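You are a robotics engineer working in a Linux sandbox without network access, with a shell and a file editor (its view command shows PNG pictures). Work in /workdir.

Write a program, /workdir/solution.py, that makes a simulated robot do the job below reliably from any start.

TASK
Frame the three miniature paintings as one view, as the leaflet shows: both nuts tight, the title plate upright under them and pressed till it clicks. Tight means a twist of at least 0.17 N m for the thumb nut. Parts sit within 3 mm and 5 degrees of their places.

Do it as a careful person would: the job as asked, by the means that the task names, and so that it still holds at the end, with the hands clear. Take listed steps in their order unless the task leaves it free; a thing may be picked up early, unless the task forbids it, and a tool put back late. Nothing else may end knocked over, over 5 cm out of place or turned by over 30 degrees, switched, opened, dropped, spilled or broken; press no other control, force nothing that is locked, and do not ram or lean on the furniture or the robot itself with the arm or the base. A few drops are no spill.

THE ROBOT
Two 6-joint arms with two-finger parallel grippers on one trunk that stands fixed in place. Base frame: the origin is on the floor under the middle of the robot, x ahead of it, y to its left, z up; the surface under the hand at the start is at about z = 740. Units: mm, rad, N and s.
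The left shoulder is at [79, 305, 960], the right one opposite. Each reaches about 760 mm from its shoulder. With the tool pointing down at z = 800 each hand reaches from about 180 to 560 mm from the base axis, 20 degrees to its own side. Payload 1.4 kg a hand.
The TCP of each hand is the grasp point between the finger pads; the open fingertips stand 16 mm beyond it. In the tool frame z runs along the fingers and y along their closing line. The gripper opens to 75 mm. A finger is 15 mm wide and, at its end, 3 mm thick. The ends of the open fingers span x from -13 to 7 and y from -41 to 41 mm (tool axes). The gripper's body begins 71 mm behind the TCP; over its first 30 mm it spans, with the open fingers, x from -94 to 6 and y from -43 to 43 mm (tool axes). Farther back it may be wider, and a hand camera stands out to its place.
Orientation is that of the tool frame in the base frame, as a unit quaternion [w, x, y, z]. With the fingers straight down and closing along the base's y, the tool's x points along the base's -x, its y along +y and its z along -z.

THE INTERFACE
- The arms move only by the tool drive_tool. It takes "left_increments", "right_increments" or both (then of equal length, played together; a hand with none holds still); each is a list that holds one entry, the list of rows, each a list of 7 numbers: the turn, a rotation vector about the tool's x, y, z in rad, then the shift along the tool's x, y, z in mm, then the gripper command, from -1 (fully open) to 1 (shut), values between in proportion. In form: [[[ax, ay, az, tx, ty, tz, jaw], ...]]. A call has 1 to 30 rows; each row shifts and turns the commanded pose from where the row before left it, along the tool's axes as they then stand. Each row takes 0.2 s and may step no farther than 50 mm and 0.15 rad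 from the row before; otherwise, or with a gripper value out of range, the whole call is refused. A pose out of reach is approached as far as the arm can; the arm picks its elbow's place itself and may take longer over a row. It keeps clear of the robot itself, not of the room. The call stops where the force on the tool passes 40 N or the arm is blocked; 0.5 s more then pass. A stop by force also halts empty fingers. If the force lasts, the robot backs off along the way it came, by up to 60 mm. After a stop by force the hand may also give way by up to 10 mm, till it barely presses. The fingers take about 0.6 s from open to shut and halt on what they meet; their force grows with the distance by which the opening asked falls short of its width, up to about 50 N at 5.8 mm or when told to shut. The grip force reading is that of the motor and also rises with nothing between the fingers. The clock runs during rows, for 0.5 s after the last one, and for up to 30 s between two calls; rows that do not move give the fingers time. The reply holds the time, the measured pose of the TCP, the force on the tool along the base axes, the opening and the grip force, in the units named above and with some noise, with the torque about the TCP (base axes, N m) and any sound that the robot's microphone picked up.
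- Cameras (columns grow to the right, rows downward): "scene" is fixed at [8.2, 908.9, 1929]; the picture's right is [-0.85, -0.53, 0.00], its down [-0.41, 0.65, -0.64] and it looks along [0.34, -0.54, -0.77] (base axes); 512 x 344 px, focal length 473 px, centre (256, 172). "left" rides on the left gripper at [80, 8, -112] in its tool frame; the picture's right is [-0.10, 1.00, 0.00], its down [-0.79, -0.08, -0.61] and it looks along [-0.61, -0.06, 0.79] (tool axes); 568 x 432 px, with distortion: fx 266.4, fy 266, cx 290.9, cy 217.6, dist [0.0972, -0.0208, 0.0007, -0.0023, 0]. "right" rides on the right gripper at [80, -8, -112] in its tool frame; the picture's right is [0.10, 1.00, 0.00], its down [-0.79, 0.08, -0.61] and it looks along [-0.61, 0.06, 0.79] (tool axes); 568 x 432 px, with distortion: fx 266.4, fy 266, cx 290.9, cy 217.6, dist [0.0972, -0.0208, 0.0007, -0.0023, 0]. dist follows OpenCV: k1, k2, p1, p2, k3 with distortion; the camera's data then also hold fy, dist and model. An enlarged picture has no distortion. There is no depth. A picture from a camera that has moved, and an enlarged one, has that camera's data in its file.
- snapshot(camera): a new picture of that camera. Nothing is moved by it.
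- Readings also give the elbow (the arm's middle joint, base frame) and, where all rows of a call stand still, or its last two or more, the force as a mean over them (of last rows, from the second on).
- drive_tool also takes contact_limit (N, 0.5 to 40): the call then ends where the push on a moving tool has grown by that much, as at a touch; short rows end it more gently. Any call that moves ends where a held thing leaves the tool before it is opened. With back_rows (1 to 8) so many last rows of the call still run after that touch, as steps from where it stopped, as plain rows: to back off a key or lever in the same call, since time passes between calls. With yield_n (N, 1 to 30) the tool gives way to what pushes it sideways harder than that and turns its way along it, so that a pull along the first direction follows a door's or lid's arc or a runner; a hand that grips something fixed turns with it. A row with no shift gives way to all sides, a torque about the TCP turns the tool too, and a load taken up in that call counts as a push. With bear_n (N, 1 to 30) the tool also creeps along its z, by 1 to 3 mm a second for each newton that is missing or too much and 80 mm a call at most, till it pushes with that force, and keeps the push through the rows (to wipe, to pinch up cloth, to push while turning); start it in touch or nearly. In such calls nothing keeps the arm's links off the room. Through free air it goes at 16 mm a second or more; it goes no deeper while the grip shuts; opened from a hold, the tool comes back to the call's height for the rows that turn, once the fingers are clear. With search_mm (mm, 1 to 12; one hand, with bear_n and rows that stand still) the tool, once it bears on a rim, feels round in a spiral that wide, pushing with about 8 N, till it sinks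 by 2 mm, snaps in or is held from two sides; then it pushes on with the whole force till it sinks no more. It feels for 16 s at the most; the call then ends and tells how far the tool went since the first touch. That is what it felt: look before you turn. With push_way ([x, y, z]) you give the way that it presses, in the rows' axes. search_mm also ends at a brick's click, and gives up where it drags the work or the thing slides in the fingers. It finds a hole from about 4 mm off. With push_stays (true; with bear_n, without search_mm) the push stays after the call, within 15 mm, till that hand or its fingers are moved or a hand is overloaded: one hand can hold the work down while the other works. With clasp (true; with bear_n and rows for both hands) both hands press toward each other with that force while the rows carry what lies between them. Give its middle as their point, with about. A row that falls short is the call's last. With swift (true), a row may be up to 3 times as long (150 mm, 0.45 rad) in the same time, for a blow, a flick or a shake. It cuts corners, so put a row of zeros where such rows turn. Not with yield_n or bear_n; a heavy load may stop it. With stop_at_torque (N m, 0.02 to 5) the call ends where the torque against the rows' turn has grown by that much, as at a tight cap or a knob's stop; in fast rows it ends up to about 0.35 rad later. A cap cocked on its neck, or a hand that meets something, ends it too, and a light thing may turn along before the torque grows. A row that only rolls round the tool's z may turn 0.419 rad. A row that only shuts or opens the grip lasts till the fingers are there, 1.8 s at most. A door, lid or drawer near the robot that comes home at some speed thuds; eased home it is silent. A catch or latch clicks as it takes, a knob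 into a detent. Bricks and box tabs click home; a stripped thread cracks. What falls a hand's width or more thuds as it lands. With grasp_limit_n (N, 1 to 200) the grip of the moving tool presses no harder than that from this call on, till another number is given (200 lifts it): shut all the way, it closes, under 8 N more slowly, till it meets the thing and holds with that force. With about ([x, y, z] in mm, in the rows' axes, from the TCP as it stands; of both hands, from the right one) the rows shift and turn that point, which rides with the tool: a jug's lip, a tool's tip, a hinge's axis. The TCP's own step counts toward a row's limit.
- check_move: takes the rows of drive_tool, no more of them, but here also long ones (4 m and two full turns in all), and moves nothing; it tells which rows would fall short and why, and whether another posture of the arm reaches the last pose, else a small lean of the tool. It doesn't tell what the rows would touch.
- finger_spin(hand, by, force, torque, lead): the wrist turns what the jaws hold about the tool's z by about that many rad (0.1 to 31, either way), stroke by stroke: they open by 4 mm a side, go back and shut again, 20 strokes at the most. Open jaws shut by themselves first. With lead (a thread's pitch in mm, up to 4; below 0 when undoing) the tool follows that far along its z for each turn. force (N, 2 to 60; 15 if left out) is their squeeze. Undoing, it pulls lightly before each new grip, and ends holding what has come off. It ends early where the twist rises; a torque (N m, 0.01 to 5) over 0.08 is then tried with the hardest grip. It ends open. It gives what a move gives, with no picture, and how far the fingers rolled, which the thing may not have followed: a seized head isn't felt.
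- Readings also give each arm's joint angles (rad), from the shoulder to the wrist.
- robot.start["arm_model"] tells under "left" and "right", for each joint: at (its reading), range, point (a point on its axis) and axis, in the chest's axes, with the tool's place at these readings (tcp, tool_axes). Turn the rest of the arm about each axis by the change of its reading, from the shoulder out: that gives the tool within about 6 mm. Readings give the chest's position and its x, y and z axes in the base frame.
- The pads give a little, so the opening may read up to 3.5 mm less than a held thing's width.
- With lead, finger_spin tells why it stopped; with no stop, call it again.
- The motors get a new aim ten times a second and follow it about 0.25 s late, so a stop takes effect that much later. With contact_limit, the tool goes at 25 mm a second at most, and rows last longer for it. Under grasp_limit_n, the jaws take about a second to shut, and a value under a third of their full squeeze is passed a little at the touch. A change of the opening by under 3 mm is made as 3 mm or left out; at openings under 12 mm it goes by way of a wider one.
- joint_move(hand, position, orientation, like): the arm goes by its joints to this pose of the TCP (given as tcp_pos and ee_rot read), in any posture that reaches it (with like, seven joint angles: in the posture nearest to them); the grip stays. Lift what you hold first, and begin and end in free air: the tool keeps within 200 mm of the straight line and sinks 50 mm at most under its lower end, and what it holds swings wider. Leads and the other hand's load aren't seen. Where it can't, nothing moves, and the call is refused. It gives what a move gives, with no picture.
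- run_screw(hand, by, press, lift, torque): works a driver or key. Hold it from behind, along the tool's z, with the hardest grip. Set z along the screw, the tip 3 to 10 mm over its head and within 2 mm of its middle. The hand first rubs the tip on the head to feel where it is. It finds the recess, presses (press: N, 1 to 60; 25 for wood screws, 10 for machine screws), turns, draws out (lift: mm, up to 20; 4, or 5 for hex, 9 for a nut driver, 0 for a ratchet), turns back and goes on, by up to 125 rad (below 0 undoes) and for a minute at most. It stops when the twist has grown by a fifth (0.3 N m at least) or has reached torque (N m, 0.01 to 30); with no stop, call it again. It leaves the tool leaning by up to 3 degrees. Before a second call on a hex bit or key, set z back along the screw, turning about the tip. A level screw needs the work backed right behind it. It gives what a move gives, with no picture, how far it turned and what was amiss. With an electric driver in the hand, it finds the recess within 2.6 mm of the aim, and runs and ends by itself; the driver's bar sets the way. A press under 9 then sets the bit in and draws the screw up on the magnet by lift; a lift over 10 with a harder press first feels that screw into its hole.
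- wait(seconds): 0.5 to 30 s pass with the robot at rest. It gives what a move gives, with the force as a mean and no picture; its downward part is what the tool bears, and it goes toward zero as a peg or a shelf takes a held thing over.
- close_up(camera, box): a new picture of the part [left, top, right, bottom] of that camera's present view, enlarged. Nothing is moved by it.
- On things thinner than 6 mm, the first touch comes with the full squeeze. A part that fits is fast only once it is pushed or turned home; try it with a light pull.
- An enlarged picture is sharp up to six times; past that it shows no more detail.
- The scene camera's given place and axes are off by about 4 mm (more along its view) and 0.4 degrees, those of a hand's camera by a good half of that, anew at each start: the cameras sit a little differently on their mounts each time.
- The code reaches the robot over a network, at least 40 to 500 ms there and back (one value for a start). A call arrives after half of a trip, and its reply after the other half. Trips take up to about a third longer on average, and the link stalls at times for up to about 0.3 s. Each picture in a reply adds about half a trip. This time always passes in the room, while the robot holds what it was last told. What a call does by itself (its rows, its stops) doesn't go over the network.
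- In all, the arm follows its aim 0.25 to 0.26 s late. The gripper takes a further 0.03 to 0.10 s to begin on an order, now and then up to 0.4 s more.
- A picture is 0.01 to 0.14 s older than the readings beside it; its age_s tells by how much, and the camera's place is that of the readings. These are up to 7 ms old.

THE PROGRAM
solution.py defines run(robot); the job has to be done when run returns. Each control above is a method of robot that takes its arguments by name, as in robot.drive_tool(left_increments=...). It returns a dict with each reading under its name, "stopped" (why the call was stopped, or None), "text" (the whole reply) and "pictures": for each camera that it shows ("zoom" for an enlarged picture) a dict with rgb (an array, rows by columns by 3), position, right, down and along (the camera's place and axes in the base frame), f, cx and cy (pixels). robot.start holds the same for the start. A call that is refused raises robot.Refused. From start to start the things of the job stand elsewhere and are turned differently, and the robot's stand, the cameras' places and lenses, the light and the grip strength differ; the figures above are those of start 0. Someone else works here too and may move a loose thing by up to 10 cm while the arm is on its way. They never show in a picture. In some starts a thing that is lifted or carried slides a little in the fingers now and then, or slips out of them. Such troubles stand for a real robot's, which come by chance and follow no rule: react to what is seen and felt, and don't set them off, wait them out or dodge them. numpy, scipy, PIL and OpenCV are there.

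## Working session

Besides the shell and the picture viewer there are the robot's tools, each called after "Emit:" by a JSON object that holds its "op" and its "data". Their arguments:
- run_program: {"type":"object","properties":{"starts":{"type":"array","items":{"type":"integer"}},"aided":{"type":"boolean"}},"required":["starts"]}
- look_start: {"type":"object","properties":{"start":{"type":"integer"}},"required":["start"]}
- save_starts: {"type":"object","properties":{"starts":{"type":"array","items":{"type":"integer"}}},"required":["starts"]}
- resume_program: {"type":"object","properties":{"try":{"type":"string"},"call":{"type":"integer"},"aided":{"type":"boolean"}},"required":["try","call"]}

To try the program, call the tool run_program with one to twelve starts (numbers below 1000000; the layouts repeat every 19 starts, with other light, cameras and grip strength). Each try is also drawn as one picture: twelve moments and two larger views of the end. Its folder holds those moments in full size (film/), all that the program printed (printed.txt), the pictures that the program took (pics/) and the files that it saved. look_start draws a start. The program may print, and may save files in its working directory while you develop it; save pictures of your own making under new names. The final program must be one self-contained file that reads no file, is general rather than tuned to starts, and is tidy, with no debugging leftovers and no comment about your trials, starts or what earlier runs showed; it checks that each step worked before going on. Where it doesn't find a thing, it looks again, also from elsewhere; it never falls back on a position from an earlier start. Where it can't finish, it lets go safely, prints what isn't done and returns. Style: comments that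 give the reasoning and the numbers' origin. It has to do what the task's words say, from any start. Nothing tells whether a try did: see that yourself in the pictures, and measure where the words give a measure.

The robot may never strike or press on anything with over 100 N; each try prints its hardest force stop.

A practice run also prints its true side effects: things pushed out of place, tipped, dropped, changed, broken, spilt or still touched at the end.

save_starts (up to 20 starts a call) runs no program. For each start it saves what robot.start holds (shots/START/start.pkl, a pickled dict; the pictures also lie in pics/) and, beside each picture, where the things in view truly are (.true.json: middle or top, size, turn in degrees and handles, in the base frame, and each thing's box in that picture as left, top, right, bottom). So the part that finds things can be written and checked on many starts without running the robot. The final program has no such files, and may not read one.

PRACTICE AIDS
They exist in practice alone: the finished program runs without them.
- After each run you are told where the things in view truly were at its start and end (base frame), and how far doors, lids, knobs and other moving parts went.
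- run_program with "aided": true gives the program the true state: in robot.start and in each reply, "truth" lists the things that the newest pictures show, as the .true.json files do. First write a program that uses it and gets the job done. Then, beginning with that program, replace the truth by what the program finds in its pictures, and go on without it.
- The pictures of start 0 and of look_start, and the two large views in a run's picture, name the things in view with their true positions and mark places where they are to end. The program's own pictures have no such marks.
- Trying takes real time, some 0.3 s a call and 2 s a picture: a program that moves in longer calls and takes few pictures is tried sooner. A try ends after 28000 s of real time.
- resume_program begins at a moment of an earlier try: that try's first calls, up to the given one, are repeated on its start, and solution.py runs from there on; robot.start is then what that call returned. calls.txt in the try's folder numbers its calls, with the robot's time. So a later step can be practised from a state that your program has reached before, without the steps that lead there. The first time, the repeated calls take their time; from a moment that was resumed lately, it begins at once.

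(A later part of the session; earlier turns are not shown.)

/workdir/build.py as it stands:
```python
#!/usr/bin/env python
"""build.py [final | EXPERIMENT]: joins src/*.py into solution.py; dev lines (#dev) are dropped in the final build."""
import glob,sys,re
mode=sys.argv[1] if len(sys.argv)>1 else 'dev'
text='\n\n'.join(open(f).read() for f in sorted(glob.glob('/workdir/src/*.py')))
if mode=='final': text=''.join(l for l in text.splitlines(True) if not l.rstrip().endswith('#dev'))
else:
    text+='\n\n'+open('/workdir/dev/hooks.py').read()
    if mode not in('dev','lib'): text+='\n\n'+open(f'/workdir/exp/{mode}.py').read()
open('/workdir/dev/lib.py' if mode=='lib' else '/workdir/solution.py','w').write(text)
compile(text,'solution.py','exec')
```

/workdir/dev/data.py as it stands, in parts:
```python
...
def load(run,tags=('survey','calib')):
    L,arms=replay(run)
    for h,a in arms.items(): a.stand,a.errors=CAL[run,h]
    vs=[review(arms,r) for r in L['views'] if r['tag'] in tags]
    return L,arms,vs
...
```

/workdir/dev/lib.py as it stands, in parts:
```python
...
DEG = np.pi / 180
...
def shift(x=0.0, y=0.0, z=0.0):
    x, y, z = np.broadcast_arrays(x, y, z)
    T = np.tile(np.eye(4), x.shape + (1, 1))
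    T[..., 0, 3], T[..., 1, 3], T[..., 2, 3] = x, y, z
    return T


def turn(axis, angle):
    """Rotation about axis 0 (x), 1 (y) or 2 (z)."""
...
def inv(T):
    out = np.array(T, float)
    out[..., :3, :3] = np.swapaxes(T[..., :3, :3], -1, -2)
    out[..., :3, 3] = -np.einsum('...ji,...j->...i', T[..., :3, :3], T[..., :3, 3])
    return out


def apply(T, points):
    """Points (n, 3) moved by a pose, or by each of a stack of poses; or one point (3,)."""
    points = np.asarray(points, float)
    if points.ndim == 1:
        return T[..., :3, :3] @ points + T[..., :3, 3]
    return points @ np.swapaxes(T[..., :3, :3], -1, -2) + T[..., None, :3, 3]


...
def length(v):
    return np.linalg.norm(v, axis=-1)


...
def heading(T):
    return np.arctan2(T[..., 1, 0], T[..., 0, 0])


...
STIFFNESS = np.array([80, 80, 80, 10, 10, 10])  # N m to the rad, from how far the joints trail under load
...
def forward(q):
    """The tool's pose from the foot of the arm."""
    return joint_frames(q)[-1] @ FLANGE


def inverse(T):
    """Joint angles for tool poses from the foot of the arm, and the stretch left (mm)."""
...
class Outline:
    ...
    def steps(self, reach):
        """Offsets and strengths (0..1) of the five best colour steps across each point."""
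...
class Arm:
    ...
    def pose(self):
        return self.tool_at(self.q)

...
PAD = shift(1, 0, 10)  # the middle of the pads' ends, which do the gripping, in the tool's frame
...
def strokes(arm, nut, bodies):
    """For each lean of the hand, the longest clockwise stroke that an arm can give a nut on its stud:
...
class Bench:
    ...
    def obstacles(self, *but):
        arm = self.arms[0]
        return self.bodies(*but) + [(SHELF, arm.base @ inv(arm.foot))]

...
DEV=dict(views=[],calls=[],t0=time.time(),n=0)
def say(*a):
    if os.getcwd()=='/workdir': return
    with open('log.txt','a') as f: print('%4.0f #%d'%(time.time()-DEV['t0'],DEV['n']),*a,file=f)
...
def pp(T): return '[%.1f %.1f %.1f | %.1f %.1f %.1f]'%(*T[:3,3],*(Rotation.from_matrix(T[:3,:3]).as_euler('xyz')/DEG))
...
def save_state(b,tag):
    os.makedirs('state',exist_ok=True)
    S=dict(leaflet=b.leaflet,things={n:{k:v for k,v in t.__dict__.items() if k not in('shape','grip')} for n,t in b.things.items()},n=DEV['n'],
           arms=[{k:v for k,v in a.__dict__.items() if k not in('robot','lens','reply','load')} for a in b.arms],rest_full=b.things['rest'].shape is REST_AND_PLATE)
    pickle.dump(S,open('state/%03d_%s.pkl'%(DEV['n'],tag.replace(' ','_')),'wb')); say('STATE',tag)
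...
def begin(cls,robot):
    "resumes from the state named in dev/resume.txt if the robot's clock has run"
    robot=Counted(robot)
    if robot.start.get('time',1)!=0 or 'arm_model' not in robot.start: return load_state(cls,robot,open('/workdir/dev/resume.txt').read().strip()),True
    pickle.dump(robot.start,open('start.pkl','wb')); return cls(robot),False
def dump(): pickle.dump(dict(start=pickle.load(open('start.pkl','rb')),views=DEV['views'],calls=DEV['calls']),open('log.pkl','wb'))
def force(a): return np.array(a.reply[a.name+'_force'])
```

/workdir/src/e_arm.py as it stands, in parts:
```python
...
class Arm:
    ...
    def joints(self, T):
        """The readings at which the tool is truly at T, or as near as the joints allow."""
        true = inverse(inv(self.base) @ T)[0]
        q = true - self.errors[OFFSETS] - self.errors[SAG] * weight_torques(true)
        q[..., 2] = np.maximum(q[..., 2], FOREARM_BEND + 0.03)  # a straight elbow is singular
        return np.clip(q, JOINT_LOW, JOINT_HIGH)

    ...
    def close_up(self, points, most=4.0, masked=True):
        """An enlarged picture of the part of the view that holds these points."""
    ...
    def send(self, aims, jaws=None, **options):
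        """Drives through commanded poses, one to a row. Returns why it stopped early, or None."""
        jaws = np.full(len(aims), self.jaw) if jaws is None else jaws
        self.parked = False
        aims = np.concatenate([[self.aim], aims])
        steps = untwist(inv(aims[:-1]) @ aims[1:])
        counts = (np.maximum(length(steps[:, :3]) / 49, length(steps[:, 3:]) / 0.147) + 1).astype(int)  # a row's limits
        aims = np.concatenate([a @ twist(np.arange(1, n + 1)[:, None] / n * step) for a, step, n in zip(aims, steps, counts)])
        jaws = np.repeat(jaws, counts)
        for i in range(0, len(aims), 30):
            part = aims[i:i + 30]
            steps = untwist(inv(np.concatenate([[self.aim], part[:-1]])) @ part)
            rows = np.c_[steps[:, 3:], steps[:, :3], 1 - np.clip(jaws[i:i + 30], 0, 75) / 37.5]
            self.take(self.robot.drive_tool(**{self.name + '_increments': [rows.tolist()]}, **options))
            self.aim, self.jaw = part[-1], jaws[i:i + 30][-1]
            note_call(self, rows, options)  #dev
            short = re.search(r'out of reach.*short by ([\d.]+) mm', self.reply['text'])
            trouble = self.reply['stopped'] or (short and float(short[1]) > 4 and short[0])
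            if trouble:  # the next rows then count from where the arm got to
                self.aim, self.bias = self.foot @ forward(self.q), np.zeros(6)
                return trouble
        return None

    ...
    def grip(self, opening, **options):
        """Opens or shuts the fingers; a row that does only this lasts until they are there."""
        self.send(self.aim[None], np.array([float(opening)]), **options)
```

```bash
cd /workdir && cat src/j_job.py dev/hooks.py exp/frame.py exp/nut.py
```

```text
# ---------------------------------------------------------------------------------------------
# The job.

CARRY = STUD_TOP + 14  # the height of a load's underside on its way: over the studs, and no more
IN_HAND = [3, 3, 0.8, 0.02, 0.03, 0.12]  # how far a load may be off in the pads' plane, across it, and in turn


class Job(Bench):

    # ----- finding a thing again

    def seek(self, thing, around):
        """Looks for a thing that is not where it was thought: near a place first, then all over."""
        arms = sorted(self.arms, key=lambda arm: length(arm.base[:2, 3] - around[:2]))
        points = np.stack(grid(*[c + np.arange(-120, 121, 40) for c in around[:2]], [10]), -1)
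        views = []
        for arm, rolls in (arms[0], (0, -45, 45)), (arms[0], (-90, -45)), (arms[0], (45, 90)):
            pose = vantage(arm, points, self.obstacles(), rolls)
            if pose is not None:
                self.travel(arm, pose, 75)
                views.append(arm.snapshot())
                self.find([thing], views, around[:2], (330, 330))
                if thing.pose is not None:
                    return
        for arm in arms:
            views += self.sweep(arm, SURVEY)
            self.find([thing], views)
            if thing.pose is not None:
                return
        raise Setback('the %s was not found' % thing.name)

    def approach(self, arm, thing, grasp, opening):
        """Hovers over a thing and takes its pose anew. False if it is no longer there."""
        lowest = apply(thing.pose @ grasp, hand_points(opening)[0])[:, 2].min()
        height = apply(thing.pose, thing.shape.corners)[:, 2].max() + 22 - lowest
        self.travel(arm, arm.within_reach(shift(z=height) @ thing.pose @ grasp), opening)
        fit, view = self.look(arm, thing, 9)
        if fit.score < 0.3:
            around, thing.pose = apply(thing.pose, (0, 0, 0)), None
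            self.seek(thing, around)
            return False
        thing.pose = fit.pose
        if thing.grip is PAINTING_GRIP and sky_up([view], thing, fit.pose) < -0.1:
            thing.pose = fit.pose @ HALF_TURN
            return False
        return True

    # ----- moving a thing over the table

    def drag(self, thing):
        move = plan_drag(self.arms, thing, self.obstacles(thing))
        arm, way = move.arm, None if move.arm is None else (move.to - thing.pose)[:3, 3]
        if arm is None:
            raise Setback('the %s is out of reach' % thing.name)
        say('DRAG', thing.name, arm.name, '%.1f' % move.cost, way)  #dev
        if not self.approach(arm, thing, move.grasp, 0):
            return
        hook = thing.pose @ move.grasp
        arm.arrive(shift(z=14) @ hook, (2, 4), tries=3)
        # The arm gives 6 mm to the newton out there. A shallow hook needs 3 N to hold, a deep one less.
        depth = apply(thing.pose, thing.shape.high)[2] - apply(hook, hand_points(0)[0])[:, 2].min()
        hook = shift(z=-np.clip(26 - 1.5 * depth, 10, 22)) @ hook
        arm.glide(hook, shift(*(way + 8 * unit(way))) @ hook, speed=8)
        arm.glide(shift(z=70) @ arm.target, speed=25)
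        around, thing.pose = thing.pose[:3, 3] + way, None
        self.seek(thing, around)

    def holds(self, arm):
        """The pads give, so the opening reads up to 3.5 mm less than the width between them."""
        return arm.load is not None and arm.jaw < 1 and -5 < arm.opening - arm.load[0].grip.width < 4

    def pick(self, move, thing):
        arm = move.arm
        if not self.approach(arm, thing, move.grasp, thing.grip.open):
            return False
        pose = thing.pose @ move.grasp
        arm.arrive(shift(z=thing.shape.high[2]) @ pose, (1.8, 2), tries=3)
        arm.glide(pose, speed=6)
        aside, up = arm.miss(pose, [PAD[:3, 3]])
        if abs(up[0]) > 1.6 or aside > 3:
            arm.arrive(pose, (2.5, 1.6), tries=3)
        arm.grip(0, grasp_limit_n=200)
        # The fingers centre the thing and square it; along and up, it sits as the hand came to rest.
        off = apply(inv(thing.pose) @ arm.pose @ PAD, (0, 0, 0)) - apply(move.grasp @ PAD, (0, 0, 0))
        arm.taken = shift(off[0], 0, off[2]) @ move.grasp
        arm.load = thing, arm.taken
        say('gripped', thing.name, arm.opening, off)  #dev
        if not self.holds(arm):
            raise Setback('the fingers missed the %s' % thing.name)
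        arm.glide(shift(z=25) @ pose, arm.within_reach(shift(z=max(CARRY - thing.pose[2, 3], 30)) @ pose), speed=20)
        return True

    def carry(self, arm, pose):
        if self.holds(arm):
            self.travel(arm, arm.within_reach(pose @ arm.load[1]))
        if not self.holds(arm):
            raise Setback('the %s slipped out' % arm.load[0].name)

    def release(self, arm, rise):
        thing, grasp = arm.load
        thing.pose, arm.load = arm.pose @ inv(grasp), None
        arm.grip(thing.grip.open)
        arm.glide(shift(z=20) @ arm.pose, arm.within_reach(shift(z=rise) @ arm.pose), speed=15)

    def set_down(self, arm, pose):
        thing, grasp = arm.load
        self.carry(arm, shift(z=45) @ pose)
        arm.arrive(shift(z=10) @ pose @ grasp, (3, 3), tries=2)
        arm.glide(shift(z=-4) @ pose @ grasp, speed=5)
        arm.relax()
        self.release(arm, 45)
        thing.pose = pose

    # ----- putting a thing in its place

    def sight(self, arm):
        """A picture whose camera is placed by the frame as far as it is built."""
        view, placed = arm.snapshot(), [t for t in self.things.values() if t.placed]
        if arm.load:
            arm.load[0].pose = arm.pose @ inv(arm.load[1])
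        frame = Shape(BOARD.solids + [Solid(apply(t.pose, s.points), s.paint) for t in placed for s in t.shape.solids])
        fit = refine([view], frame, HERE, [2.5] * 3 + [0.01] * 3, self.bodies(*placed)[1:], arm.pose, reaches=(9, 6, 4, 3), gap=5)
        show_fit(fit, 'board')  #dev
        say('board %.2f %d' % (fit.score, fit.support), pp(inv(arm.pose) @ fit.pose @ arm.pose))  #dev
        if fit.score > 0.3 and fit.support > 25:
            arm.learn(view, fit, arm.pose)
            view.pose = inv(fit.pose) @ view.pose
        view.tool = view.pose @ inv(arm.camera_in_tool())
        return view

    def inspect(self, arm):
        """Sees how the load lies in the fingers."""
        thing, grasp = arm.load
        spots = apply(inv(grasp), skin(thing.shape))
        spots = spots[length(spots) < 100]
        view = arm.close_up(apply(arm.pose, np.vstack([spots + 6, spots - 6])))
        tool, others = arm.pose, self.bodies(thing)
        pivot = tool @ PAD @ turn(0, np.pi / 2)
        fit = Fit(None)
        for slack, loose, guess in (4, 1, arm.taken), (4, 3, grasp), (4, 3, squared(arm.taken)), (14, 3, grasp):
            other = fit_near(view, thing.shape, tool @ inv(guess), others, slack, np.array(IN_HAND) * loose, pivot)
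            fit = other if other.support > 1.1 * fit.support else fit
            if fit.score > 0.55 and abs(arm.taken[2, 1]) < 0.05:
                break
        show_fit(fit, 'held ' + thing.name)  #dev
        say('held %.2f %d' % (fit.score, fit.support), slack, loose, fit.pose is not None and pp(arm.taken @ inv(tool) @ fit.pose))  #dev
        if fit.score < 0.25:
            raise Setback('the %s was not seen in the fingers' % thing.name)
        arm.load = thing, inv(fit.pose) @ tool

    def measure(self, arm, goal):
        """Returns the pose, as the arm reckons it, at which the tool would have the load at its goal."""
        self.inspect(arm)
        view = self.sight(arm)
        say('to goal', pp(inv(goal) @ view.tool @ inv(arm.load[1])))  #dev
        return arm.pose @ inv(view.tool) @ goal @ arm.load[1]

    @staticmethod
    def guides(arm):
        """The points of the load that meet its guides, in the tool's frame."""
        return apply(inv(arm.load[1]), [(x, 0, 0) for x in arm.load[0].grip.guides])

    def line_up(self, arm, goal):
        """Brings the load to just over what guides it. Returns the tool's pose for the seat."""
        over = shift(z=arm.load[0].grip.entry + 3)
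        for look in range(4):
            seat = self.measure(arm, goal)
            aside, up = arm.miss(over @ seat, self.guides(arm))
            if look and aside < 0.7 + 0.25 * look and abs(up).max() < 3:
                break
            arm.arrive(over @ seat, (0.9, 1.8), self.guides(arm), 3)
        return seat

    def lower(self, arm, goal):
        """Lowers the load onto its guides and down to its seat. True if it got there."""
        thing = arm.load[0]
        entry = thing.grip.entry
        for attempt in range(5):
            seat = self.line_up(arm, goal)
            for level in np.linspace(entry - 6, 0, int(entry / 10) + 2 - (entry < 8)):
                arm.glide(shift(z=level) @ seat, speed=3)
                up = arm.miss(seat, self.guides(arm))[1]
                say('level', level, apply(arm.pose, self.guides(arm)) - apply(seat, self.guides(arm)), force(arm))  #dev
                for force_n, sway in (3, 2), (5, 4):
                    if up.max() > level + 2:
                        arm.push(shift(z=arm.miss(seat, [PAD[:3, 3]])[1][0]) @ seat, force_n, sway=sway)
                        up = arm.miss(seat, self.guides(arm))[1]
                        say('pushed', apply(arm.pose, self.guides(arm)) - apply(seat, self.guides(arm)), force(arm))  #dev
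                if up.max() > level + 3:
                    break
            else:
                arm.push(seat, 3)
            if not self.holds(arm):
                raise Setback('the %s slipped out' % thing.name)
            arm.relax()
            up = arm.miss(self.measure(arm, goal), self.guides(arm))[1]
            say('heights', up)  #dev
            if up.max() < min(entry - 4, 5):
                return True
            arm.glide(shift(z=entry + 6) @ seat, speed=8)
        return False

    def seated(self, arm, thing, goal):
        """Looks whether a thing that was let go lies in its place."""
        thing.pose = goal
        view = self.sight(arm)
        fit = fit_near(view, thing.shape, goal, self.bodies(thing), 3, [2, 2, 4, 0.06, 0.06, 0.03])
        show_fit(fit, 'seated ' + thing.name)  #dev
        say('SEATED', thing.name, '%.2f %d' % (fit.score, fit.support), pp(inv(goal) @ fit.pose))  #dev
        if fit.score > 0.3 and length(apply(fit.pose, thing.shape.corners) - apply(goal, thing.shape.corners)).max() < 3.5:
            return True
        thing.pose = fit.pose
        return False

    def fetch(self, thing):
        """Gets a thing into a hand that can put it in, over its place. Returns the move."""
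        for _ in range(10):
            if thing.pose is None:
                self.seek(thing, np.zeros(3))
            thing.pose = levelled(thing.pose)
            move = plan(self.arms, thing, self.obstacles(thing))
            say('PLAN', thing.name, move.arm and (move.arm.name, move.final, '%.1f' % move.cost, pp(move.grasp), pp(move.to)))  #dev
            if move.arm is None:
                self.drag(thing)
            elif self.pick(move, thing):
                if move.final:
                    self.carry(move.arm, shift(z=max(thing.grip.entry + 14, CARRY - 12 - move.to[2, 3])) @ move.to)
                    return move
                self.set_down(move.arm, move.to)
        raise Setback('the %s could not be brought within reach' % thing.name)

    def put_in(self, thing):
        move = self.fetch(thing)
        if not self.lower(move.arm, move.to):
            raise Setback('the %s would not go on' % thing.name)
        self.release(move.arm, 40)
        if not self.seated(move.arm, thing, move.to):
            raise Setback('the %s does not lie right' % thing.name)
        thing.placed = True

    def pair_off(self, kind):
        """Of two like parts, the one lying more to the left goes to the left."""
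        left, right = self.things['left ' + kind], self.things['right ' + kind]
        if left.pose is not None and right.pose is not None and left.pose[0, 3] > right.pose[0, 3]:
            left.pose, right.pose = right.pose, left.pose
# ---- development hooks
import pickle,time,os
np.set_printoptions(precision=2,suppress=True,linewidth=170)
DEV=dict(views=[],calls=[],t0=time.time(),n=0)
def say(*a):
    if os.getcwd()=='/workdir': return
    with open('log.txt','a') as f: print('%4.0f #%d'%(time.time()-DEV['t0'],DEV['n']),*a,file=f)
def note_view(v):
    v.number=DEV['n']; DEV['views'].append(dict(n=DEV['n'],hand=v.arm.name,q=v.q,opening=v.opening,picture=v.picture,errors=v.arm.errors.copy(),stand=v.arm.stand,tag=DEV.get('tag')))
def note_call(arm,rows,options):
    DEV['calls'].append(dict(n=DEV['n'],hand=arm.name,rows=rows,options=options,aim=arm.aim,q=arm.q,reply={k:v for k,v in arm.reply.items() if k not in('pictures','truth')}))
    if arm.reply['stopped']: say('STOP',arm.name,arm.reply['stopped'])
    snd=[l for l in arm.reply['text'].split('\n') if not l.startswith(('left_','right_','time','chest','left joints allow','right joints allow'))]
    if snd: say('TEXT',snd)
class Counted:
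    def __init__(s,r): s._r=r; s.start=r.start; s.Refused=r.Refused; DEV['truth']=r.start.get('truth')
    def __getattr__(s,k):
        def f(**a):
            DEV['n']+=1; r=getattr(s._r,k)(**a)
            if r.get('truth'): DEV['truth']=r['truth']
            return r
        return f
def dev_save(robot,**extra):
    pickle.dump(dict(start=robot.start,views=DEV['views'],calls=DEV['calls'],**extra),open('log.pkl','wb'))
def draw(fit,scale=1):
    ims=[];k=0
    for o in fit.outlines:
        im=cv2.resize(np.asarray(o.view.picture['rgb'])[...,::-1].copy(),None,fx=scale,fy=scale,interpolation=cv2.INTER_CUBIC)
        uv=o.view.project(apply(fit.pose,o.points))
        for p in uv:
            h=fit.hits[k];k+=1
            cv2.circle(im,tuple(int(round(((x+.5)*scale-.5)*16)) for x in p),16,(255,0,255) if h>.25 else (0,0,255),-1,cv2.LINE_AA,4)
        ims.append(im)
    return ims
def show_fit(fit,tag):
    if os.getcwd()=='/workdir': return
    os.makedirs('fits',exist_ok=True)
    for i,im in enumerate(draw(fit)):
        cv2.putText(im,'%s %.2f %d'%(tag,fit.score,fit.support),(4,424),0,.5,(0,255,255),1)
        cv2.imwrite('fits/%03d_%s%s.jpg'%(DEV['n'],tag.replace(' ','_'),i or ''),im)
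def pp(T): return '[%.1f %.1f %.1f | %.1f %.1f %.1f]'%(*T[:3,3],*(Rotation.from_matrix(T[:3,:3]).as_euler('xyz')/DEG))
class FakeRobot:
    def __init__(s,start): s.start=start
def replay(run):
    L=pickle.load(open(f'/workdir/runs/{run}/log.pkl','rb')); return L,{h:Arm(FakeRobot(L['start']),h) for h in('left','right')}
def review(arms,rec,own=False,masked=True):
    a=arms[rec['hand']]; a.opening=rec['opening']
    if own: a.errors=rec['errors'].copy(); a.stand=rec['stand']
    v=a.view(rec['picture'],masked); DEV['views'].pop(); v.number=rec['n']; return v
import json,io
def save_state(b,tag):
    os.makedirs('state',exist_ok=True)
    S=dict(leaflet=b.leaflet,things={n:{k:v for k,v in t.__dict__.items() if k not in('shape','grip')} for n,t in b.things.items()},n=DEV['n'],
           arms=[{k:v for k,v in a.__dict__.items() if k not in('robot','lens','reply','load')} for a in b.arms],rest_full=b.things['rest'].shape is REST_AND_PLATE)
    pickle.dump(S,open('state/%03d_%s.pkl'%(DEV['n'],tag.replace(' ','_')),'wb')); say('STATE',tag)
def load_state(cls,robot,path):
    S=pickle.load(open(path,'rb')); run=os.path.dirname(os.path.dirname(path))
    live=robot.start; robot.start=pickle.load(open(run+'/start.pkl','rb')); b=cls(robot); pickle.dump(robot.start,open('start.pkl','wb')); b.leaflet=S['leaflet']; DEV['n']=S['n']
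    for n,d in S['things'].items(): b.things[n].__dict__.update({k:v for k,v in d.items() if k in('pose','placed') or k not in b.things[n].__dict__})
    if not S['rest_full']: b.things['rest'].shape=REST
    for a,d in zip(b.arms,S['arms']): a.__dict__.update(d)
    return b
def begin(cls,robot):
    "resumes from the state named in dev/resume.txt if the robot's clock has run"
    robot=Counted(robot)
    if robot.start.get('time',1)!=0 or 'arm_model' not in robot.start: return load_state(cls,robot,open('/workdir/dev/resume.txt').read().strip()),True
    pickle.dump(robot.start,open('start.pkl','wb')); return cls(robot),False
def dump(): pickle.dump(dict(start=pickle.load(open('start.pkl','rb')),views=DEV['views'],calls=DEV['calls']),open('log.pkl','wb'))
def force(a): return np.array(a.reply[a.name+'_force'])
def run(robot):
    b,resumed=begin(Job,robot)
    try:
        if not resumed: b.survey(); b.pair_off('rail'); b.pair_off('nut'); save_state(b,'survey')
        for n in ['yellow painting','blue painting','green painting','plain rail','marked rail','left rail','right rail']:
            t=b.things[n]
            if t.placed: continue
            try: b.put_in(t)
            except Setback as e: say('SETBACK',e); print(e); return
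            save_state(b,n)
    finally: dump()
def rep(arm,seat,tag):
    r=arm.reply; h=arm.name
    q=arm.q; qc=inverse(inv(arm.foot)@arm.aim)[0]-arm.bias
    J=np.array([np.r_[np.cross(f[:3,a],apply(forward(q),(1,0,10))-f[:3,3])/1000,f[:3,a]] for f,a in zip(joint_frames(q),JOINT_AXES)])
    w=np.linalg.solve(J,(qc-q)*STIFFNESS)
    say(tag,apply(arm.pose,(1,0,10))-apply(seat,(1,0,10)),'F',force(arm),'M',r[h+'_moment'],'lagW',w,'open',arm.opening,r[h+'_gripper_force'])
def tr(tag):
    for t in DEV.get('truth') or []:
        if any(k in t['name'] for k in tag): say('TRUTH',{k:v for k,v in t.items() if k not in('box','handles')})
def run(robot):
    b,resumed=begin(Job,robot)
    try:
        nut=b.things['right nut']; arm=b.arms[1]
        arm.close_up(np.array([[140,0,30],[140,0,50]]),6); tr(('rail','painting','board'))
        move=b.fetch(nut); arm=move.arm
        seat=b.line_up(arm,move.to); e=nut.grip.entry
        arm.close_up(np.array([[130,-10,30],[150,10,66]]),6)
        arm.glide(shift(z=e-6)@seat,speed=3); rep(arm,seat,'down')
        h=arm.miss(seat,[PAD[:3,3]])[1][0]
        arm.push(shift(z=h)@seat,2,sway=1.5); rep(arm,seat,'pushed')
        arm.close_up(np.array([[130,-10,30],[150,10,66]]),6); tr(('nut',))
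        DEV['keep']=(seat,move.to,move.grasp,arm.load[1]); b.things['right nut'].pose=move.to
        pickle.dump(DEV['keep'],open('keep.pkl','wb')); save_state(b,'nut on')
        span=strokes(arm,nut,b.obstacles(nut)); say([(round(v[3]/DEG),round(180-tilt(v[1])/DEG)) for v in span])
        axis=seat@inv(arm.load[1]); G=arm.load[1]
        for k in range(4):
            h=arm.miss(axis@turn(2,-k*50*DEG)@G,[PAD[:3,3]])[1][0]
            arm.glide(*[shift(z=h-5)@axis@turn(2,-(k*50+a)*DEG)@G for a in(12,25,37,50)],speed=40); rep(arm,axis@turn(2,-(k+1)*50*DEG)@G,'turned')
        arm.close_up(np.array([[130,-10,30],[150,10,66]]),6); tr(('nut',))
    except Setback as e: say('SETBACK',e); print(e)
    finally: dump()
```

View /workdir/start0/pics/000_scene.png

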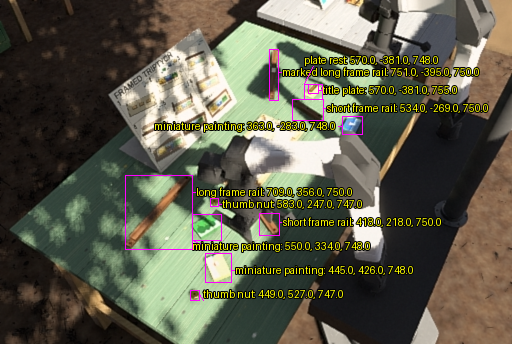

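```bash
cd /workdir && ls runs runs/021_start15 v pics | head -120; cat runs/021_start15/log.txt | tail -40; cat start0/pics/000_scene.json | head -50; ls shots | head -30
```

```text
pics:

runs:
002_start1
003_start2
004_start2
005_start2
006_start2
006_start6
006_start7
007_start2
007_start6
007_start7
008_start2
009_start2
009_start7
010_start2
011_start19
011_start20
011_start21
011_start22
011_start23
011_start24
011_start25
011_start26
011_start27
011_start28
012_start31
012_start33
013_start1
013_start2
013_start4
013_start5
014_start1
014_start2
014_start4
014_start5
015_start1
015_start15
015_start6
016_start1
016_start6
017_start6
018_start1
018_start6
019_start1
019_start6
020_start15
021_start15

runs/021_start15:
calls.txt
film
film.png
fits
keep.pkl
log.pkl
log.txt
pics
printed.txt
solution.py
start.pkl
state

v:
007_start2.png
007_start6.png
007_start7.png
a.png
b.png
m.png
scenes0.png
scenes1.png
 596 #267 TRUTH {'name': 'miniature painting', 'centre': [480.0, -123.0, 763.0], 'size': [70.0, 50.0, 16.0], 'yaw': -90.0, 'tilt': 0, 'foot_top_z': [755.0, 771.0]}
 596 #267 TRUTH {'name': 'miniature painting', 'centre': [479.0, -199.0, 763.0], 'size': [70.0, 50.0, 16.0], 'yaw': -90.0, 'tilt': 0, 'foot_top_z': [755.0, 771.0]}
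 596 #267 TRUTH {'name': 'miniature painting', 'centre': [479.0, -275.0, 763.0], 'size': [70.0, 50.0, 16.0], 'yaw': -90.0, 'tilt': 0, 'foot_top_z': [755.0, 771.0]}
 596 #267 TRUTH {'name': 'marked long frame rail', 'centre': [425.0, -199.0, 765.0], 'size': [302.0, 22.0, 20.0], 'yaw': 90.0, 'tilt': 0, 'foot_top_z': [755.0, 775.0]}
 596 #267 TRUTH {'name': 'long frame rail', 'centre': [534.0, -200.0, 765.0], 'size': [302.0, 22.0, 20.0], 'yaw': 90.0, 'tilt': 0, 'foot_top_z': [755.0, 775.0]}
 596 #267 TRUTH {'name': 'short frame rail', 'centre': [480.0, -60.0, 765.0], 'size': [130.0, 22.0, 20.0], 'yaw': 0.0, 'tilt': 0, 'foot_top_z': [755.0, 775.0]}
 596 #267 TRUTH {'name': 'short frame rail', 'centre': [480.0, -340.0, 765.0], 'size': [130.0, 22.0, 20.0], 'yaw': 180.0, 'tilt': 0, 'foot_top_z': [755.0, 775.0]}
 596 #267 TRUTH {'name': 'backing board', 'centre': [479.0, -200.0, 767.0], 'size': [302.0, 130.0, 42.0], 'yaw': -90.0, 'tilt': 0, 'foot_top_z': [746.0, 788.0]}
 596 #267 PLAN right nut ('right', True, '1.5', '[-1.4 -2.4 20.1 | 180.0 -10.0 60.0]', '[140.0 0.0 34.0 | 0.0 0.0 -36.0]')
 596 #267 route 20 40 0.2
 608 #269 look right nut 0.50 46 [1.9 0.8 0.2 | -0.3 0.1 3.8]
 612 #270 arrive [-1.29  1.55  3.11] 2.0
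 614 #271 arrive [-1.09 -0.41  0.48] 1.2
 619 #273 gripped right nut 22.0 [ 0.25 -1.31 -0.67]
 623 #274 route 20 0 2.0
 635 #276 held 0.48 33 14 3 [1.0 1.0 -1.9 | -1.0 0.9 0.2]
 637 #277 board 0.57 265 [0.9 0.9 -0.9 | 0.4 0.7 0.4]
 637 #277 to goal [-3.5 -0.8 25.0 | -1.3 1.4 0.6]
 643 #278 arrive [-0.77  0.56  0.5 ] 0.9
 648 #279 arrive [-0.62 -0.46 -0.8 ] 0.8
 649 #280 held 0.52 39 14 3 [0.9 1.4 0.7 | -3.8 1.7 0.5]
 652 #281 board 0.56 253 [-0.9 0.2 -1.0 | 0.5 0.6 0.2]
 652 #281 to goal [0.4 -0.2 18.5 | -2.4 1.0 -0.1]
 660 #283 down [1.75 1.23 8.43] F [ 0.4  0.1 -0.2] M [0.01, 0.04, 0.02] lagW [-0.15  0.22 -0.01  0.01  0.01  0.06] open 22.0 59.8
 674 #284 pushed [2.27 0.65 7.5 ] F [-0.9 -0.1  1.2] M [-0.05, -0.02, -0.02] lagW [ 2.54  0.61 -0.72  0.05  0.8  -0.23] open 22.0 58.9
 675 #285 TRUTH {'name': 'thumb nut', 'centre': [479.0, -339.0, 789.0], 'size': [24.0, 24.0, 14.0], 'yaw': -141.0, 'tilt': 6, 'foot_top_z': [781.0, 797.0]}
 675 #285 TRUTH {'name': 'thumb nut', 'centre': [474.0, 211.0, 747.0], 'size': [24.0, 24.0, 14.0], 'yaw': -16.0, 'tilt': 0, 'foot_top_z': [740.0, 754.0]}
 675 #285 STATE nut on
 676 #285 [(234, 5), (228, 0), (228, 5), (234, 10), (222, 10), (216, 15), (210, 20), (204, 25), (198, 30), (192, 35), (186, 40), (180, 45), (78, 15), (132, 50), (120, 55), (60, 20), (54, 25), (54, 30), (48, 35), (48, 40)]
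 687 #286 turned [ 2.18 -0.7   6.89] F [-3.7  0.1  1. ] M [0.0, 0.05, 0.04] lagW [10.79  0.64 -0.69 -0.04  2.56 -0.97] open 22.0 58.4
 699 #287 turned [1.46 0.45 5.37] F [-4.6 -0.3  2.3] M [0.11, 0.04, 0.06] lagW [-32.9    1.95  -4.84  -0.46  -7.46   0.51] open 22.2 59.0
 712 #288 turned [0.26 4.14 7.55] F [-9.6  1.6  2.4] M [-0.07, -0.31, -0.05] lagW [ 48.77 -11.95   2.33   2.73  11.23   2.79] open 22.0 59.7
 722 #289 turned [0.54 1.82 5.52] F [ 4.6 -0.6  1.9] M [-0.22, 0.46, 0.14] lagW [ 3.78 -2.11 -1.09  0.6   0.89  0.59] open 22.0 59.1
 724 #290 TRUTH {'name': 'thumb nut', 'centre': [480.0, -340.0, 788.0], 'size': [24.0, 24.0, 14.0], 'yaw': 18.0, 'tilt': 0, 'foot_top_z': [781.0, 795.0]}
 724 #290 TRUTH {'name': 'thumb nut', 'centre': [474.0, 211.0, 747.0], 'size': [24.0, 24.0, 14.0], 'yaw': -16.0, 'tilt': 0, 'foot_top_z': [740.0, 754.0]}
{"position": [8.2, 908.9, 1929.0], "right": [-0.8487, -0.5289, 0.0], "down": [-0.4057, 0.651, -0.6415], "along": [0.3393, -0.5445, -0.7671], "f": 472.6, "cx": 256.0, "cy": 172.0, "age_s": 0.053}0
1
10
11
12
13
14
15
16
17
18
2
3
4
5
6
7
8
9
```

```bash
cd /workdir && python - <<'E'
import re
s=open('src/e_arm.py').read()
s=s.replace("""        counts = (np.maximum(length(steps[:, :3]) / 49, length(steps[:, 3:]) / 0.147) + 1).astype(int)  # a row's limits
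""","""        size = np.maximum(length(steps[:, :3]) / 49, length(steps[:, 3:]) / 0.147)  # in a row's limits
        counts = (size / (3 if options.get('swift') else 1) + 1).astype(int)
""")
open('src/e_arm.py','w').write(s)
E
cat > exp/nut2.py <<'E'
def tn():
    for t in DEV.get('truth') or []:
        if 'nut' in t['name'] and t['centre'][2]>770: return (t['centre'],t['yaw'],t['tilt'],{k:v for k,v in t.items() if k not in('name','centre','yaw','tilt','size','box','foot_top_z')})
def twist_of(arm,axis):
    q=arm.q; lag=(inverse(inv(arm.foot)@arm.aim)[0]-arm.bias-q)*STIFFNESS
    T=arm.pose; d=(arm.joints(axis@turn(2,-0.01)@inv(axis)@T)-arm.joints(T))/0.01
    return lag,d
def rep(arm,axis,tag):
    r=arm.reply; h=arm.name; lag,d=twist_of(arm,axis)
    say(tag,apply(inv(axis)@arm.pose,(1,0,10)),'yaw %.1f'%(heading(arm.pose)/DEG),'F',force(arm),'M',r[h+'_moment'],'lag',lag,'tw %.3f'%(lag@d),lag*d,'open',arm.opening,r[h+'_gripper_force'],tn())
def run(robot):
    b,resumed=begin(Job,robot)
    try:
        nut=b.things['right nut']; arm=b.arms[1]
        seat,to,grasp,G=pickle.load(open('/workdir/runs/021_start15/keep.pkl','rb'))
        axis=seat@inv(G); arm.load=nut,G
        cost,g,start,span=[v for v in strokes(arm,nut,b.obstacles(nut))][0]
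        say(span/DEG,pp(g),pp(start),pp(G),pp(axis))
        def aims(poses): return arm.foot@forward(arm.joints(poses)+arm.bias)
        arm.close_up(np.array([[130,-10,30],[150,10,66]]),6)
        arm.send(aims(shift(z=2)@axis@turn(2,-np.linspace(0,1,25)[1:]*200*DEG)@G)); rep(arm,axis,'first')
        arm.load=None
        start=shift(*axis[:3,3])@turn(2,heading(start))@shift(z=1.5)
        n=int(span/0.33)+1; ease_=np.r_[0.4,np.ones(n-1),0.4]; ang=np.r_[0,np.cumsum(ease_)/ease_.sum()]*span
        A=aims(start@turn(2,-ang)@g)
        arm.grip(44); arm.send(A[-1:]); rep(arm,axis,'open')
        for k in range(14):
            path=np.concatenate([A[-1:],A[-2::-1],A[:1],A[:1],A[1:]]); jaws=np.r_[np.full(len(A)+1,44.),np.zeros(len(A))]
            arm.send(path,jaws,swift=True,grasp_limit_n=10); rep(arm,axis,'stroke %d %d'%(k,len(path)))
            if k in(0,8,13): arm.close_up(np.array([[130,-10,30],[150,10,66]]),6)
        pickle.dump((axis,start,g,span),open('keep.pkl','wb')); save_state(b,'run down')
    except Setback as e: say('SETBACK',e); print(e)
    finally: dump()
E
./build.py nut2 && echo /workdir/runs/021_start15/state/285_nut_on.pkl > dev/resume.txt; tail -8 runs/021_start15/calls.txt
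```

```text
283 484.7 s drive_tool
284 488.3 s drive_tool
285 488.5 s close_up
286 491.4 s drive_tool
287 494.1 s drive_tool
288 497.0 s drive_tool
289 499.6 s drive_tool
290 499.8 s close_up
```

Emit:
{"op": "resume_program", "data": {"try": "021_start15", "call": 285, "aided": true}}

```text
start 15: the program ran to its end; ended at 589 s after 35 calls; force stops 1, the hardest at 40 N; side effects: tr nut0 is still touched; picture: runs/022_start15/film.png
truly, at the start (base frame, mm): miniature painting middle [373.0, 78.0, 748.0], turned -53.0 degrees; miniature painting middle [518.0, -558.0, 748.0], turned -18.0 degrees; miniature painting middle [360.0, 210.0, 748.0], turned 71.0 degrees; marked long frame rail middle [596.0, -537.0, 750.0], turned -90.0 degrees; long frame rail middle [527.0, 268.0, 750.0], turned 90.0 degrees; short frame rail middle [250.0, 11.0, 750.0], turned -136.0 degrees; short frame rail middle [297.0, -461.0, 750.0], turned 146.0 degrees; thumb nut middle [461.0, 32.0, 747.0], turned -99.0 degrees; thumb nut middle [474.0, 211.0, 747.0], turned -16.0 degrees; title plate middle [473.0, -446.0, 755.0], turned -95.0 degrees; plate rest middle [473.0, -446.0, 748.0], turned -95.0 degrees; backing board middle [480.0, -200.0, 767.0], turned -90.0 degrees
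truly, at the end (base frame, mm): miniature painting middle [480.0, -125.0, 763.0], turned -90.0 degrees; miniature painting middle [480.0, -201.0, 763.0], turned -90.0 degrees; miniature painting middle [480.0, -277.0, 763.0], turned -90.0 degrees; marked long frame rail middle [426.0, -201.0, 765.0], turned 90.0 degrees; long frame rail middle [534.0, -200.0, 765.0], turned 90.0 degrees; short frame rail middle [480.0, -60.0, 765.0], turned 0.0 degrees; short frame rail middle [480.0, -341.0, 765.0], turned -180.0 degrees; thumb nut middle [480.0, -340.0, 783.0], turned -72.0 degrees; thumb nut middle [474.0, 211.0, 747.0], turned -16.0 degrees; title plate middle [473.0, -446.0, 755.0], turned -95.0 degrees; plate rest middle [473.0, -446.0, 748.0], turned -95.0 degrees; backing board middle [480.0, -200.0, 767.0], turned -90.0 degrees; leaflet middle [766.0, -255.0, 873.0], turned -98.0 degrees
```

```bash
cd /workdir && cat runs/022_start15/log.txt | cut -c1-420; cat runs/022_start15/calls.txt | tail -36 | tr '\n' ';'
```

```text
  72 #285 234.0 [1.9 0.0 19.8 | 180.0 -5.0 180.0] [140.0 0.0 34.0 | 0.0 0.0 -156.0] [-2.6 -5.0 18.3 | -179.5 -14.2 59.4] [139.4 -0.1 34.8 | 0.8 0.1 -36.1]
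 112 #288 first [ 0.37  2.69 14.1 ] yaw -176.3 F [-0.6  0.8  1.8] M [-0.14, 0.01, 0.1] lag [-0.39  0.29  0.84 -0.1   0.07  0.  ] tw 0.581 [ 0.03 -0.11  0.6   0.06  0.01 -0.  ] open 22.0 58.7 ([480.0, -340.0, 788.0], 19.0, 0, {})
 119 #290 open [1.14 0.35 7.44] yaw 150.1 F [ 3.2 -0.6 -1. ] M [0.03, 0.0, 0.04] lag [ 0.29 -0.68 -0.33  0.11 -0.03 -0.05] tw 0.047 [ 0.01  0.14 -0.13 -0.03  0.    0.05] open 44.0 0.1 ([480.0, -340.0, 788.0], 19.0, 0, {})
 140 #292 stroke 0 31 [1.   1.98 8.53] yaw 150.2 F [ 2.5 -1.  -0.7] M [-0.11, -0.05, 0.07] lag [ 0.29 -0.36 -0.49  0.18  0.   -0.07] tw -0.080 [ 0.01  0.07 -0.19 -0.05 -0.    0.07] open 23.5 7.9 ([479.0, -340.0, 787.0], 145.0, 0, {})
 170 #295 stroke 1 31 [2.31 2.55 7.17] yaw 150.3 F [ 7.6 -1.7 -2.6] M [-0.03, 0.12, 0.06] lag [ 0.21 -0.68 -0.17  0.15  0.11 -0.07] tw 0.115 [ 0.01  0.14 -0.06 -0.04 -0.    0.07] open 23.3 12.5 ([479.0, -340.0, 786.0], -88.0, 0, {})
 201 #297 stroke 2 31 [4.34 2.12 7.3 ] yaw 149.8 F [ 3.6 -2.1  1.1] M [-0.14, -0.03, 0.06] lag [ 0.29 -0.68  0.07  0.04  0.18  0.  ] tw 0.165 [ 0.01  0.14  0.03 -0.01 -0.   -0.  ] open 22.9 10.8 ([479.0, -340.0, 786.0], 42.0, 0, {})
 229 #299 stroke 3 31 [2.23 2.86 8.74] yaw 150.2 F [ 6.2 -2.2 -2.1] M [0.08, 0.02, 0.06] lag [ 0.21 -0.36 -0.17  0.13  0.11 -0.05] tw 0.033 [ 0.01  0.07 -0.06 -0.03 -0.    0.05] open 22.9 7.4 ([480.0, -340.0, 785.0], 166.0, 0, {})
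 261 #301 stroke 4 31 [2.78 2.75 7.  ] yaw 150.3 F [ 0.8 -0.8  0.3] M [-0.03, -0.1, 0.08] lag [ 0.21 -0.68 -0.17  0.15  0.14 -0.07] tw 0.115 [ 0.01  0.14 -0.06 -0.04 -0.    0.07] open 23.1 7.1 ([479.0, -340.0, 784.0], -71.0, 0, {})
 291 #303 stroke 5 31 [2.88 2.26 7.35] yaw 150.2 F [ 2.4 -1.5 -0.3] M [-0.11, -0.1, 0.07] lag [ 0.29 -0.76  0.07  0.09  0.11 -0.08] tw 0.253 [ 0.01  0.16  0.03 -0.02 -0.    0.08] open 23.3 8.0 ([479.0, -341.0, 784.0], 56.0, 0, {})
 336 #305 stroke 6 31 [-7.76 16.59 11.22] yaw 149.9 F [ 9.2 -1.4 -1.5] M [-0.02, 0.04, 0.05] lag [ 0.05 -0.52  0.07  0.77 -0.08  0.07] tw -0.138 [ 0.    0.11  0.03 -0.21  0.01 -0.07] open 0.0 0.1 ([479.0, -340.0, 784.0], 28.0, 0, {})
 353 #306 STOP right stopped in row 16 (right hand): the force on the tool passed its limit at 40 N (the readings are from after the stop); the commanded pose is now the measured one
 353 #306 TEXT ['stops so far: 1, the hardest at 40 N', 'stopped in row 16 (right hand): the force on the tool passed its limit at 40 N (the readings are from after the stop); the commanded pose is now the measured one']
 353 #306 stroke 7 31 [ 0.05 -6.15  7.81] yaw -27.6 F [ 0.8 -1.5  1.4] M [-0.01, 0.05, -0.04] lag [ 0. -0.  0.  0.  0.  0.] tw -0.000 [ 0. -0. -0.  0. -0. -0.] open 47.5 0.0 ([481.0, -341.0, 784.0], -21.0, 0, {})
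 359 #307 TEXT ['right hand out of reach, approached as far as the arm can: row 3 (row 3: joint 6 at its end (1 is at the shoulder); short by 2.0 mm and 0.209 rad)', 'stops so far: 1, the hardest at 40 N']
 369 #308 TEXT ['stops so far: 1, the hardest at 40 N']
 369 #308 stroke 8 31 [-1.2   6.77  8.22] yaw -104.9 F [ 5.6 -1.9  3.1] M [-0.16, 0.01, 0.08] lag [ -5.35 -22.01  41.17  -2.63  -0.53 -17.71] tw 35.074 [ 0.6   3.91 13.99  0.75 -0.01 15.84] open 23.3 11.8 ([479.0, -340.0, 783.0], -72.0, 0, {})
 380 #310 TEXT ['right hand out of reach, approached as far as the arm can: row 10 (row 10: joint 6 at its end (1 is at the shoulder); short by 3.0 mm and 0.314 rad)', 'stops so far: 1, the hardest at 40 N']
 386 #311 TEXT ['stops so far: 1, the hardest at 40 N']
 386 #311 stroke 9 31 [-0.64 -1.03  8.65] yaw 21.0 F [-5.   0.8  0.8] M [-0.04, -0.03, -0.09] lag [-17.27   6.15 -10.91   1.49   0.33 -38.18] tw 42.201 [-1.55  0.58  1.78  0.02 -0.04 41.42] open 24.4 7.1 ([480.0, -340.0, 783.0], -72.0, 0, {})
 392 #312 TEXT ['right hand out of reach, approached as far as the arm can: row 3 (row 3: joint 6 at its end (1 is at the shoulder); short by 2.0 mm and 0.314 rad)', 'stops so far: 1, the hardest at 40 N']
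 396 #313 TEXT ['stops so far: 1, the hardest at 40 N']
 396 #313 stroke 10 31 [-1.99 -2.18  9.66] yaw 21.3 F [ 4.5 -0.1 -0.5] M [-0.02, 0.05, -0.03] lag [-17.67   6.55 -11.31   1.52   0.35 -38.18] tw 42.477 [-1.62  0.66  1.97  0.03 -0.04 41.47] open 26.4 0.0 ([480.0, -341.0, 783.0], -72.0, 0, {})
 401 #314 TEXT ['right hand out of reach, approached as far as the arm can: row 3 (row 3: joint 6 at its end (1 is at the shoulder); short by 2.0 mm and 0.314 rad)', 'stops so far: 1, the hardest at 40 N']
 405 #315 TEXT ['stops so far: 1, the hardest at 40 N']
 405 #315 stroke 11 31 [-3.75 -4.05  9.1 ] yaw 21.5 F [ 0.3 -1.1  0.3] M [0.03, 0.15, 0.05] lag [-18.39   6.55 -11.63   1.56   0.42 -38.13] tw 42.796 [-1.7   0.74  2.3   0.06 -0.05 41.44] open 23.3 13.8 ([480.0, -341.0, 783.0], -72.0, 0, {})
 411 #316 TEXT ['right hand out of reach, approached as far as the arm can: row 3 (row 3: joint 6 at its end (1 is at the shoulder); short by 2.0 mm and 0.314 rad)', 'stops so far: 1, the hardest at 40 N']
 415 #317 TEXT ['stops so far: 1, the hardest at 40 N']
 415 #317 stroke 12 31 [-3.78 -4.76  8.57] yaw 21.8 F [ 2.2 -0.9  1.1] M [0.01, 0.04, 0.04] lag [-18.39   6.55 -11.79   1.56   0.4  -38.18] tw 42.900 [-1.72  0.74  2.32  0.06 -0.05 41.55] open 26.4 0.0 ([480.0, -341.0, 783.0], -72.0, 0, {})
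 420 #318 TEXT ['right hand out of reach, approached as far as the arm can: row 3 (row 3: joint 6 at its end (1 is at the shoulder); short by 2.0 mm and 0.314 rad)', 'stops so far: 1, the hardest at 40 N']
 424 #319 TEXT ['stops so far: 1, the hardest at 40 N']
 424 #319 stroke 13 31 [-3.87 -5.14  9.77] yaw 21.7 F [-3.1  1.8 -0.5] M [-0.03, -0.07, -0.05] lag [-18.39   6.87 -11.87   1.54   0.38 -38.16] tw 42.928 [-1.74  0.77  2.33  0.05 -0.04 41.56] open 22.9 0.3 ([480.0, -340.0, 783.0], -72.0, 0, {})
 426 #320 STATE run down
285 488.5 s close_up;286 489.0 s close_up;287 495.7 s drive_tool;288 497.3 s drive_tool;289 498.3 s drive_tool;290 499.9 s drive_tool;291 507.9 s drive_tool;292 508.8 s drive_tool;293 508.9 s close_up;294 517.1 s drive_tool;295 518.0 s drive_tool;296 526.2 s drive_tool;297 527.0 s drive_tool;298 535.3 s drive_tool;299 536.1 s drive_tool;300 544.5 s drive_tool;301 545.4 s drive_tool;302 553.6 s drive_tool;303 554.4 s drive_tool;304 563.7 s drive_tool;305 564.5 s drive_tool;306 568.6 s drive_tool;307 569.8 s drive_tool;308 572.1 s drive_tool;309 572.2 s close_up;310 575.1 s drive_tool;311 576.6 s drive_tool;312 578.1 s drive_tool;313 579.5 s drive_tool;314 581.0 s drive_tool;315 582.9 s drive_tool;316 584.3 s drive_tool;317 585.7 s drive_tool;318 587.1 s drive_tool;319 588.8 s drive_tool;320 589.0 s close_up;
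```

```bash
cd /workdir && cat > exp/nut3.py <<'E'
def tn():
    for t in DEV.get('truth') or []:
        if 'nut' in t['name'] and t['centre'][2]>770: return (t['centre'],t['yaw'],t['tilt'],{k:v for k,v in t.items() if k not in('name','centre','yaw','tilt','size','box','foot_top_z')})
def rep(arm,axis,tag):
    r=arm.reply; h=arm.name; lag=(inverse(inv(arm.foot)@arm.aim)[0]-arm.q)/DEG
    say(tag,apply(inv(axis)@arm.pose,(1,0,10)),'tool',apply(inv(arm.pose@PAD)@axis,(0,0,10)),'yaw %.1f'%(heading(arm.pose)/DEG),'F',force(arm),'M',r[h+'_moment'],'lag',lag,'open',arm.opening,r[h+'_gripper_force'],tn())
def run(robot):
    b,resumed=begin(Job,robot)
    try:
        nut=b.things['right nut']; arm=b.arms[1]; DEV['n']=303
        seat,to,grasp,G=pickle.load(open('/workdir/runs/021_start15/keep.pkl','rb'))
        axis=seat@inv(G)
        cost,g,start,span=[v for v in strokes(arm,nut,b.obstacles(nut))][0]
        def aims(poses): return arm.foot@forward(arm.joints(poses)+arm.bias)
        start=shift(*axis[:3,3])@turn(2,heading(start))@shift(z=1.5)
        n=int(span/0.33)+1; ease_=np.r_[0.4,np.ones(n-1),0.4]; ang=np.r_[0,np.cumsum(ease_)/ease_.sum()]*span
        A=aims(start@turn(2,-ang)@g); arm.aim=A[-1]; arm.jaw=0
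        axis=shift(*axis[:3,3])
        for k in range(5):
            arm.grip(44); rep(arm,axis,'opened')
            arm.send(np.concatenate([A[-2::-1],A[:1]]),swift=True); rep(arm,axis,'back')
            arm.close_up(np.array([[120,-20,30],[160,20,66]]),4)
            arm.grip(0,grasp_limit_n=200); rep(arm,axis,'shut')
            if not 18<arm.opening<27: break
            a=0; tight=False
            while a<span-0.01:
                da=(3 if tight else 20)*DEG; a=min(a+da,span)
                tr=arm.send(aims((start@turn(2,-a)@g)[None])); rep(arm,axis,'a %d'%(a/DEG))
                tight=abs(arm.reply['right_moment'][2])>0.2 or tight
                if tr or 'crack' in arm.reply['text'] or abs(arm.reply['right_moment'][2])>2: return
    except Setback as e: say('SETBACK',e); print(e)
    finally: dump()
E
./build.py nut3
```

```text
(no output)
```

Emit:
{"op": "resume_program", "data": {"try": "022_start15", "call": 303, "aided": true}}

```text
start 15: the program ran to its end; ended at 561 s after 4 calls; force stops 0; side effects: tr side1 is still touched; picture: runs/023_start15/film.png
truly, at the start (base frame, mm): miniature painting middle [373.0, 78.0, 748.0], turned -53.0 degrees; miniature painting middle [518.0, -558.0, 748.0], turned -18.0 degrees; miniature painting middle [360.0, 210.0, 748.0], turned 71.0 degrees; marked long frame rail middle [596.0, -537.0, 750.0], turned -90.0 degrees; long frame rail middle [527.0, 268.0, 750.0], turned 90.0 degrees; short frame rail middle [250.0, 11.0, 750.0], turned -136.0 degrees; short frame rail middle [297.0, -461.0, 750.0], turned 146.0 degrees; thumb nut middle [461.0, 32.0, 747.0], turned -99.0 degrees; thumb nut middle [474.0, 211.0, 747.0], turned -16.0 degrees; title plate middle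 [473.0, -446.0, 755.0], turned -95.0 degrees; plate rest middle [473.0, -446.0, 748.0], turned -95.0 degrees; backing board middle [480.0, -200.0, 767.0], turned -90.0 degrees
truly, at the end (base frame, mm): miniature painting middle [480.0, -124.0, 763.0], turned -90.0 degrees; miniature painting middle [480.0, -201.0, 763.0], turned -90.0 degrees; miniature painting middle [481.0, -277.0, 763.0], turned -90.0 degrees; marked long frame rail middle [427.0, -201.0, 765.0], turned 90.0 degrees; long frame rail middle [535.0, -201.0, 765.0], turned 90.0 degrees; short frame rail middle [480.0, -61.0, 765.0], turned 0.0 degrees; short frame rail middle [481.0, -341.0, 765.0], turned -180.0 degrees; thumb nut middle [481.0, -341.0, 784.0], turned 56.0 degrees; thumb nut middle [474.0, 211.0, 747.0], turned -16.0 degrees; title plate middle [473.0, -446.0, 755.0], turned -95.0 degrees; backing board middle [481.0, -201.0, 767.0], turned -90.0 degrees; plate rest middle [473.0, -446.0, 748.0], turned -95.0 degrees; leaflet middle [766.0, -255.0, 873.0], turned -98.0 degrees
```

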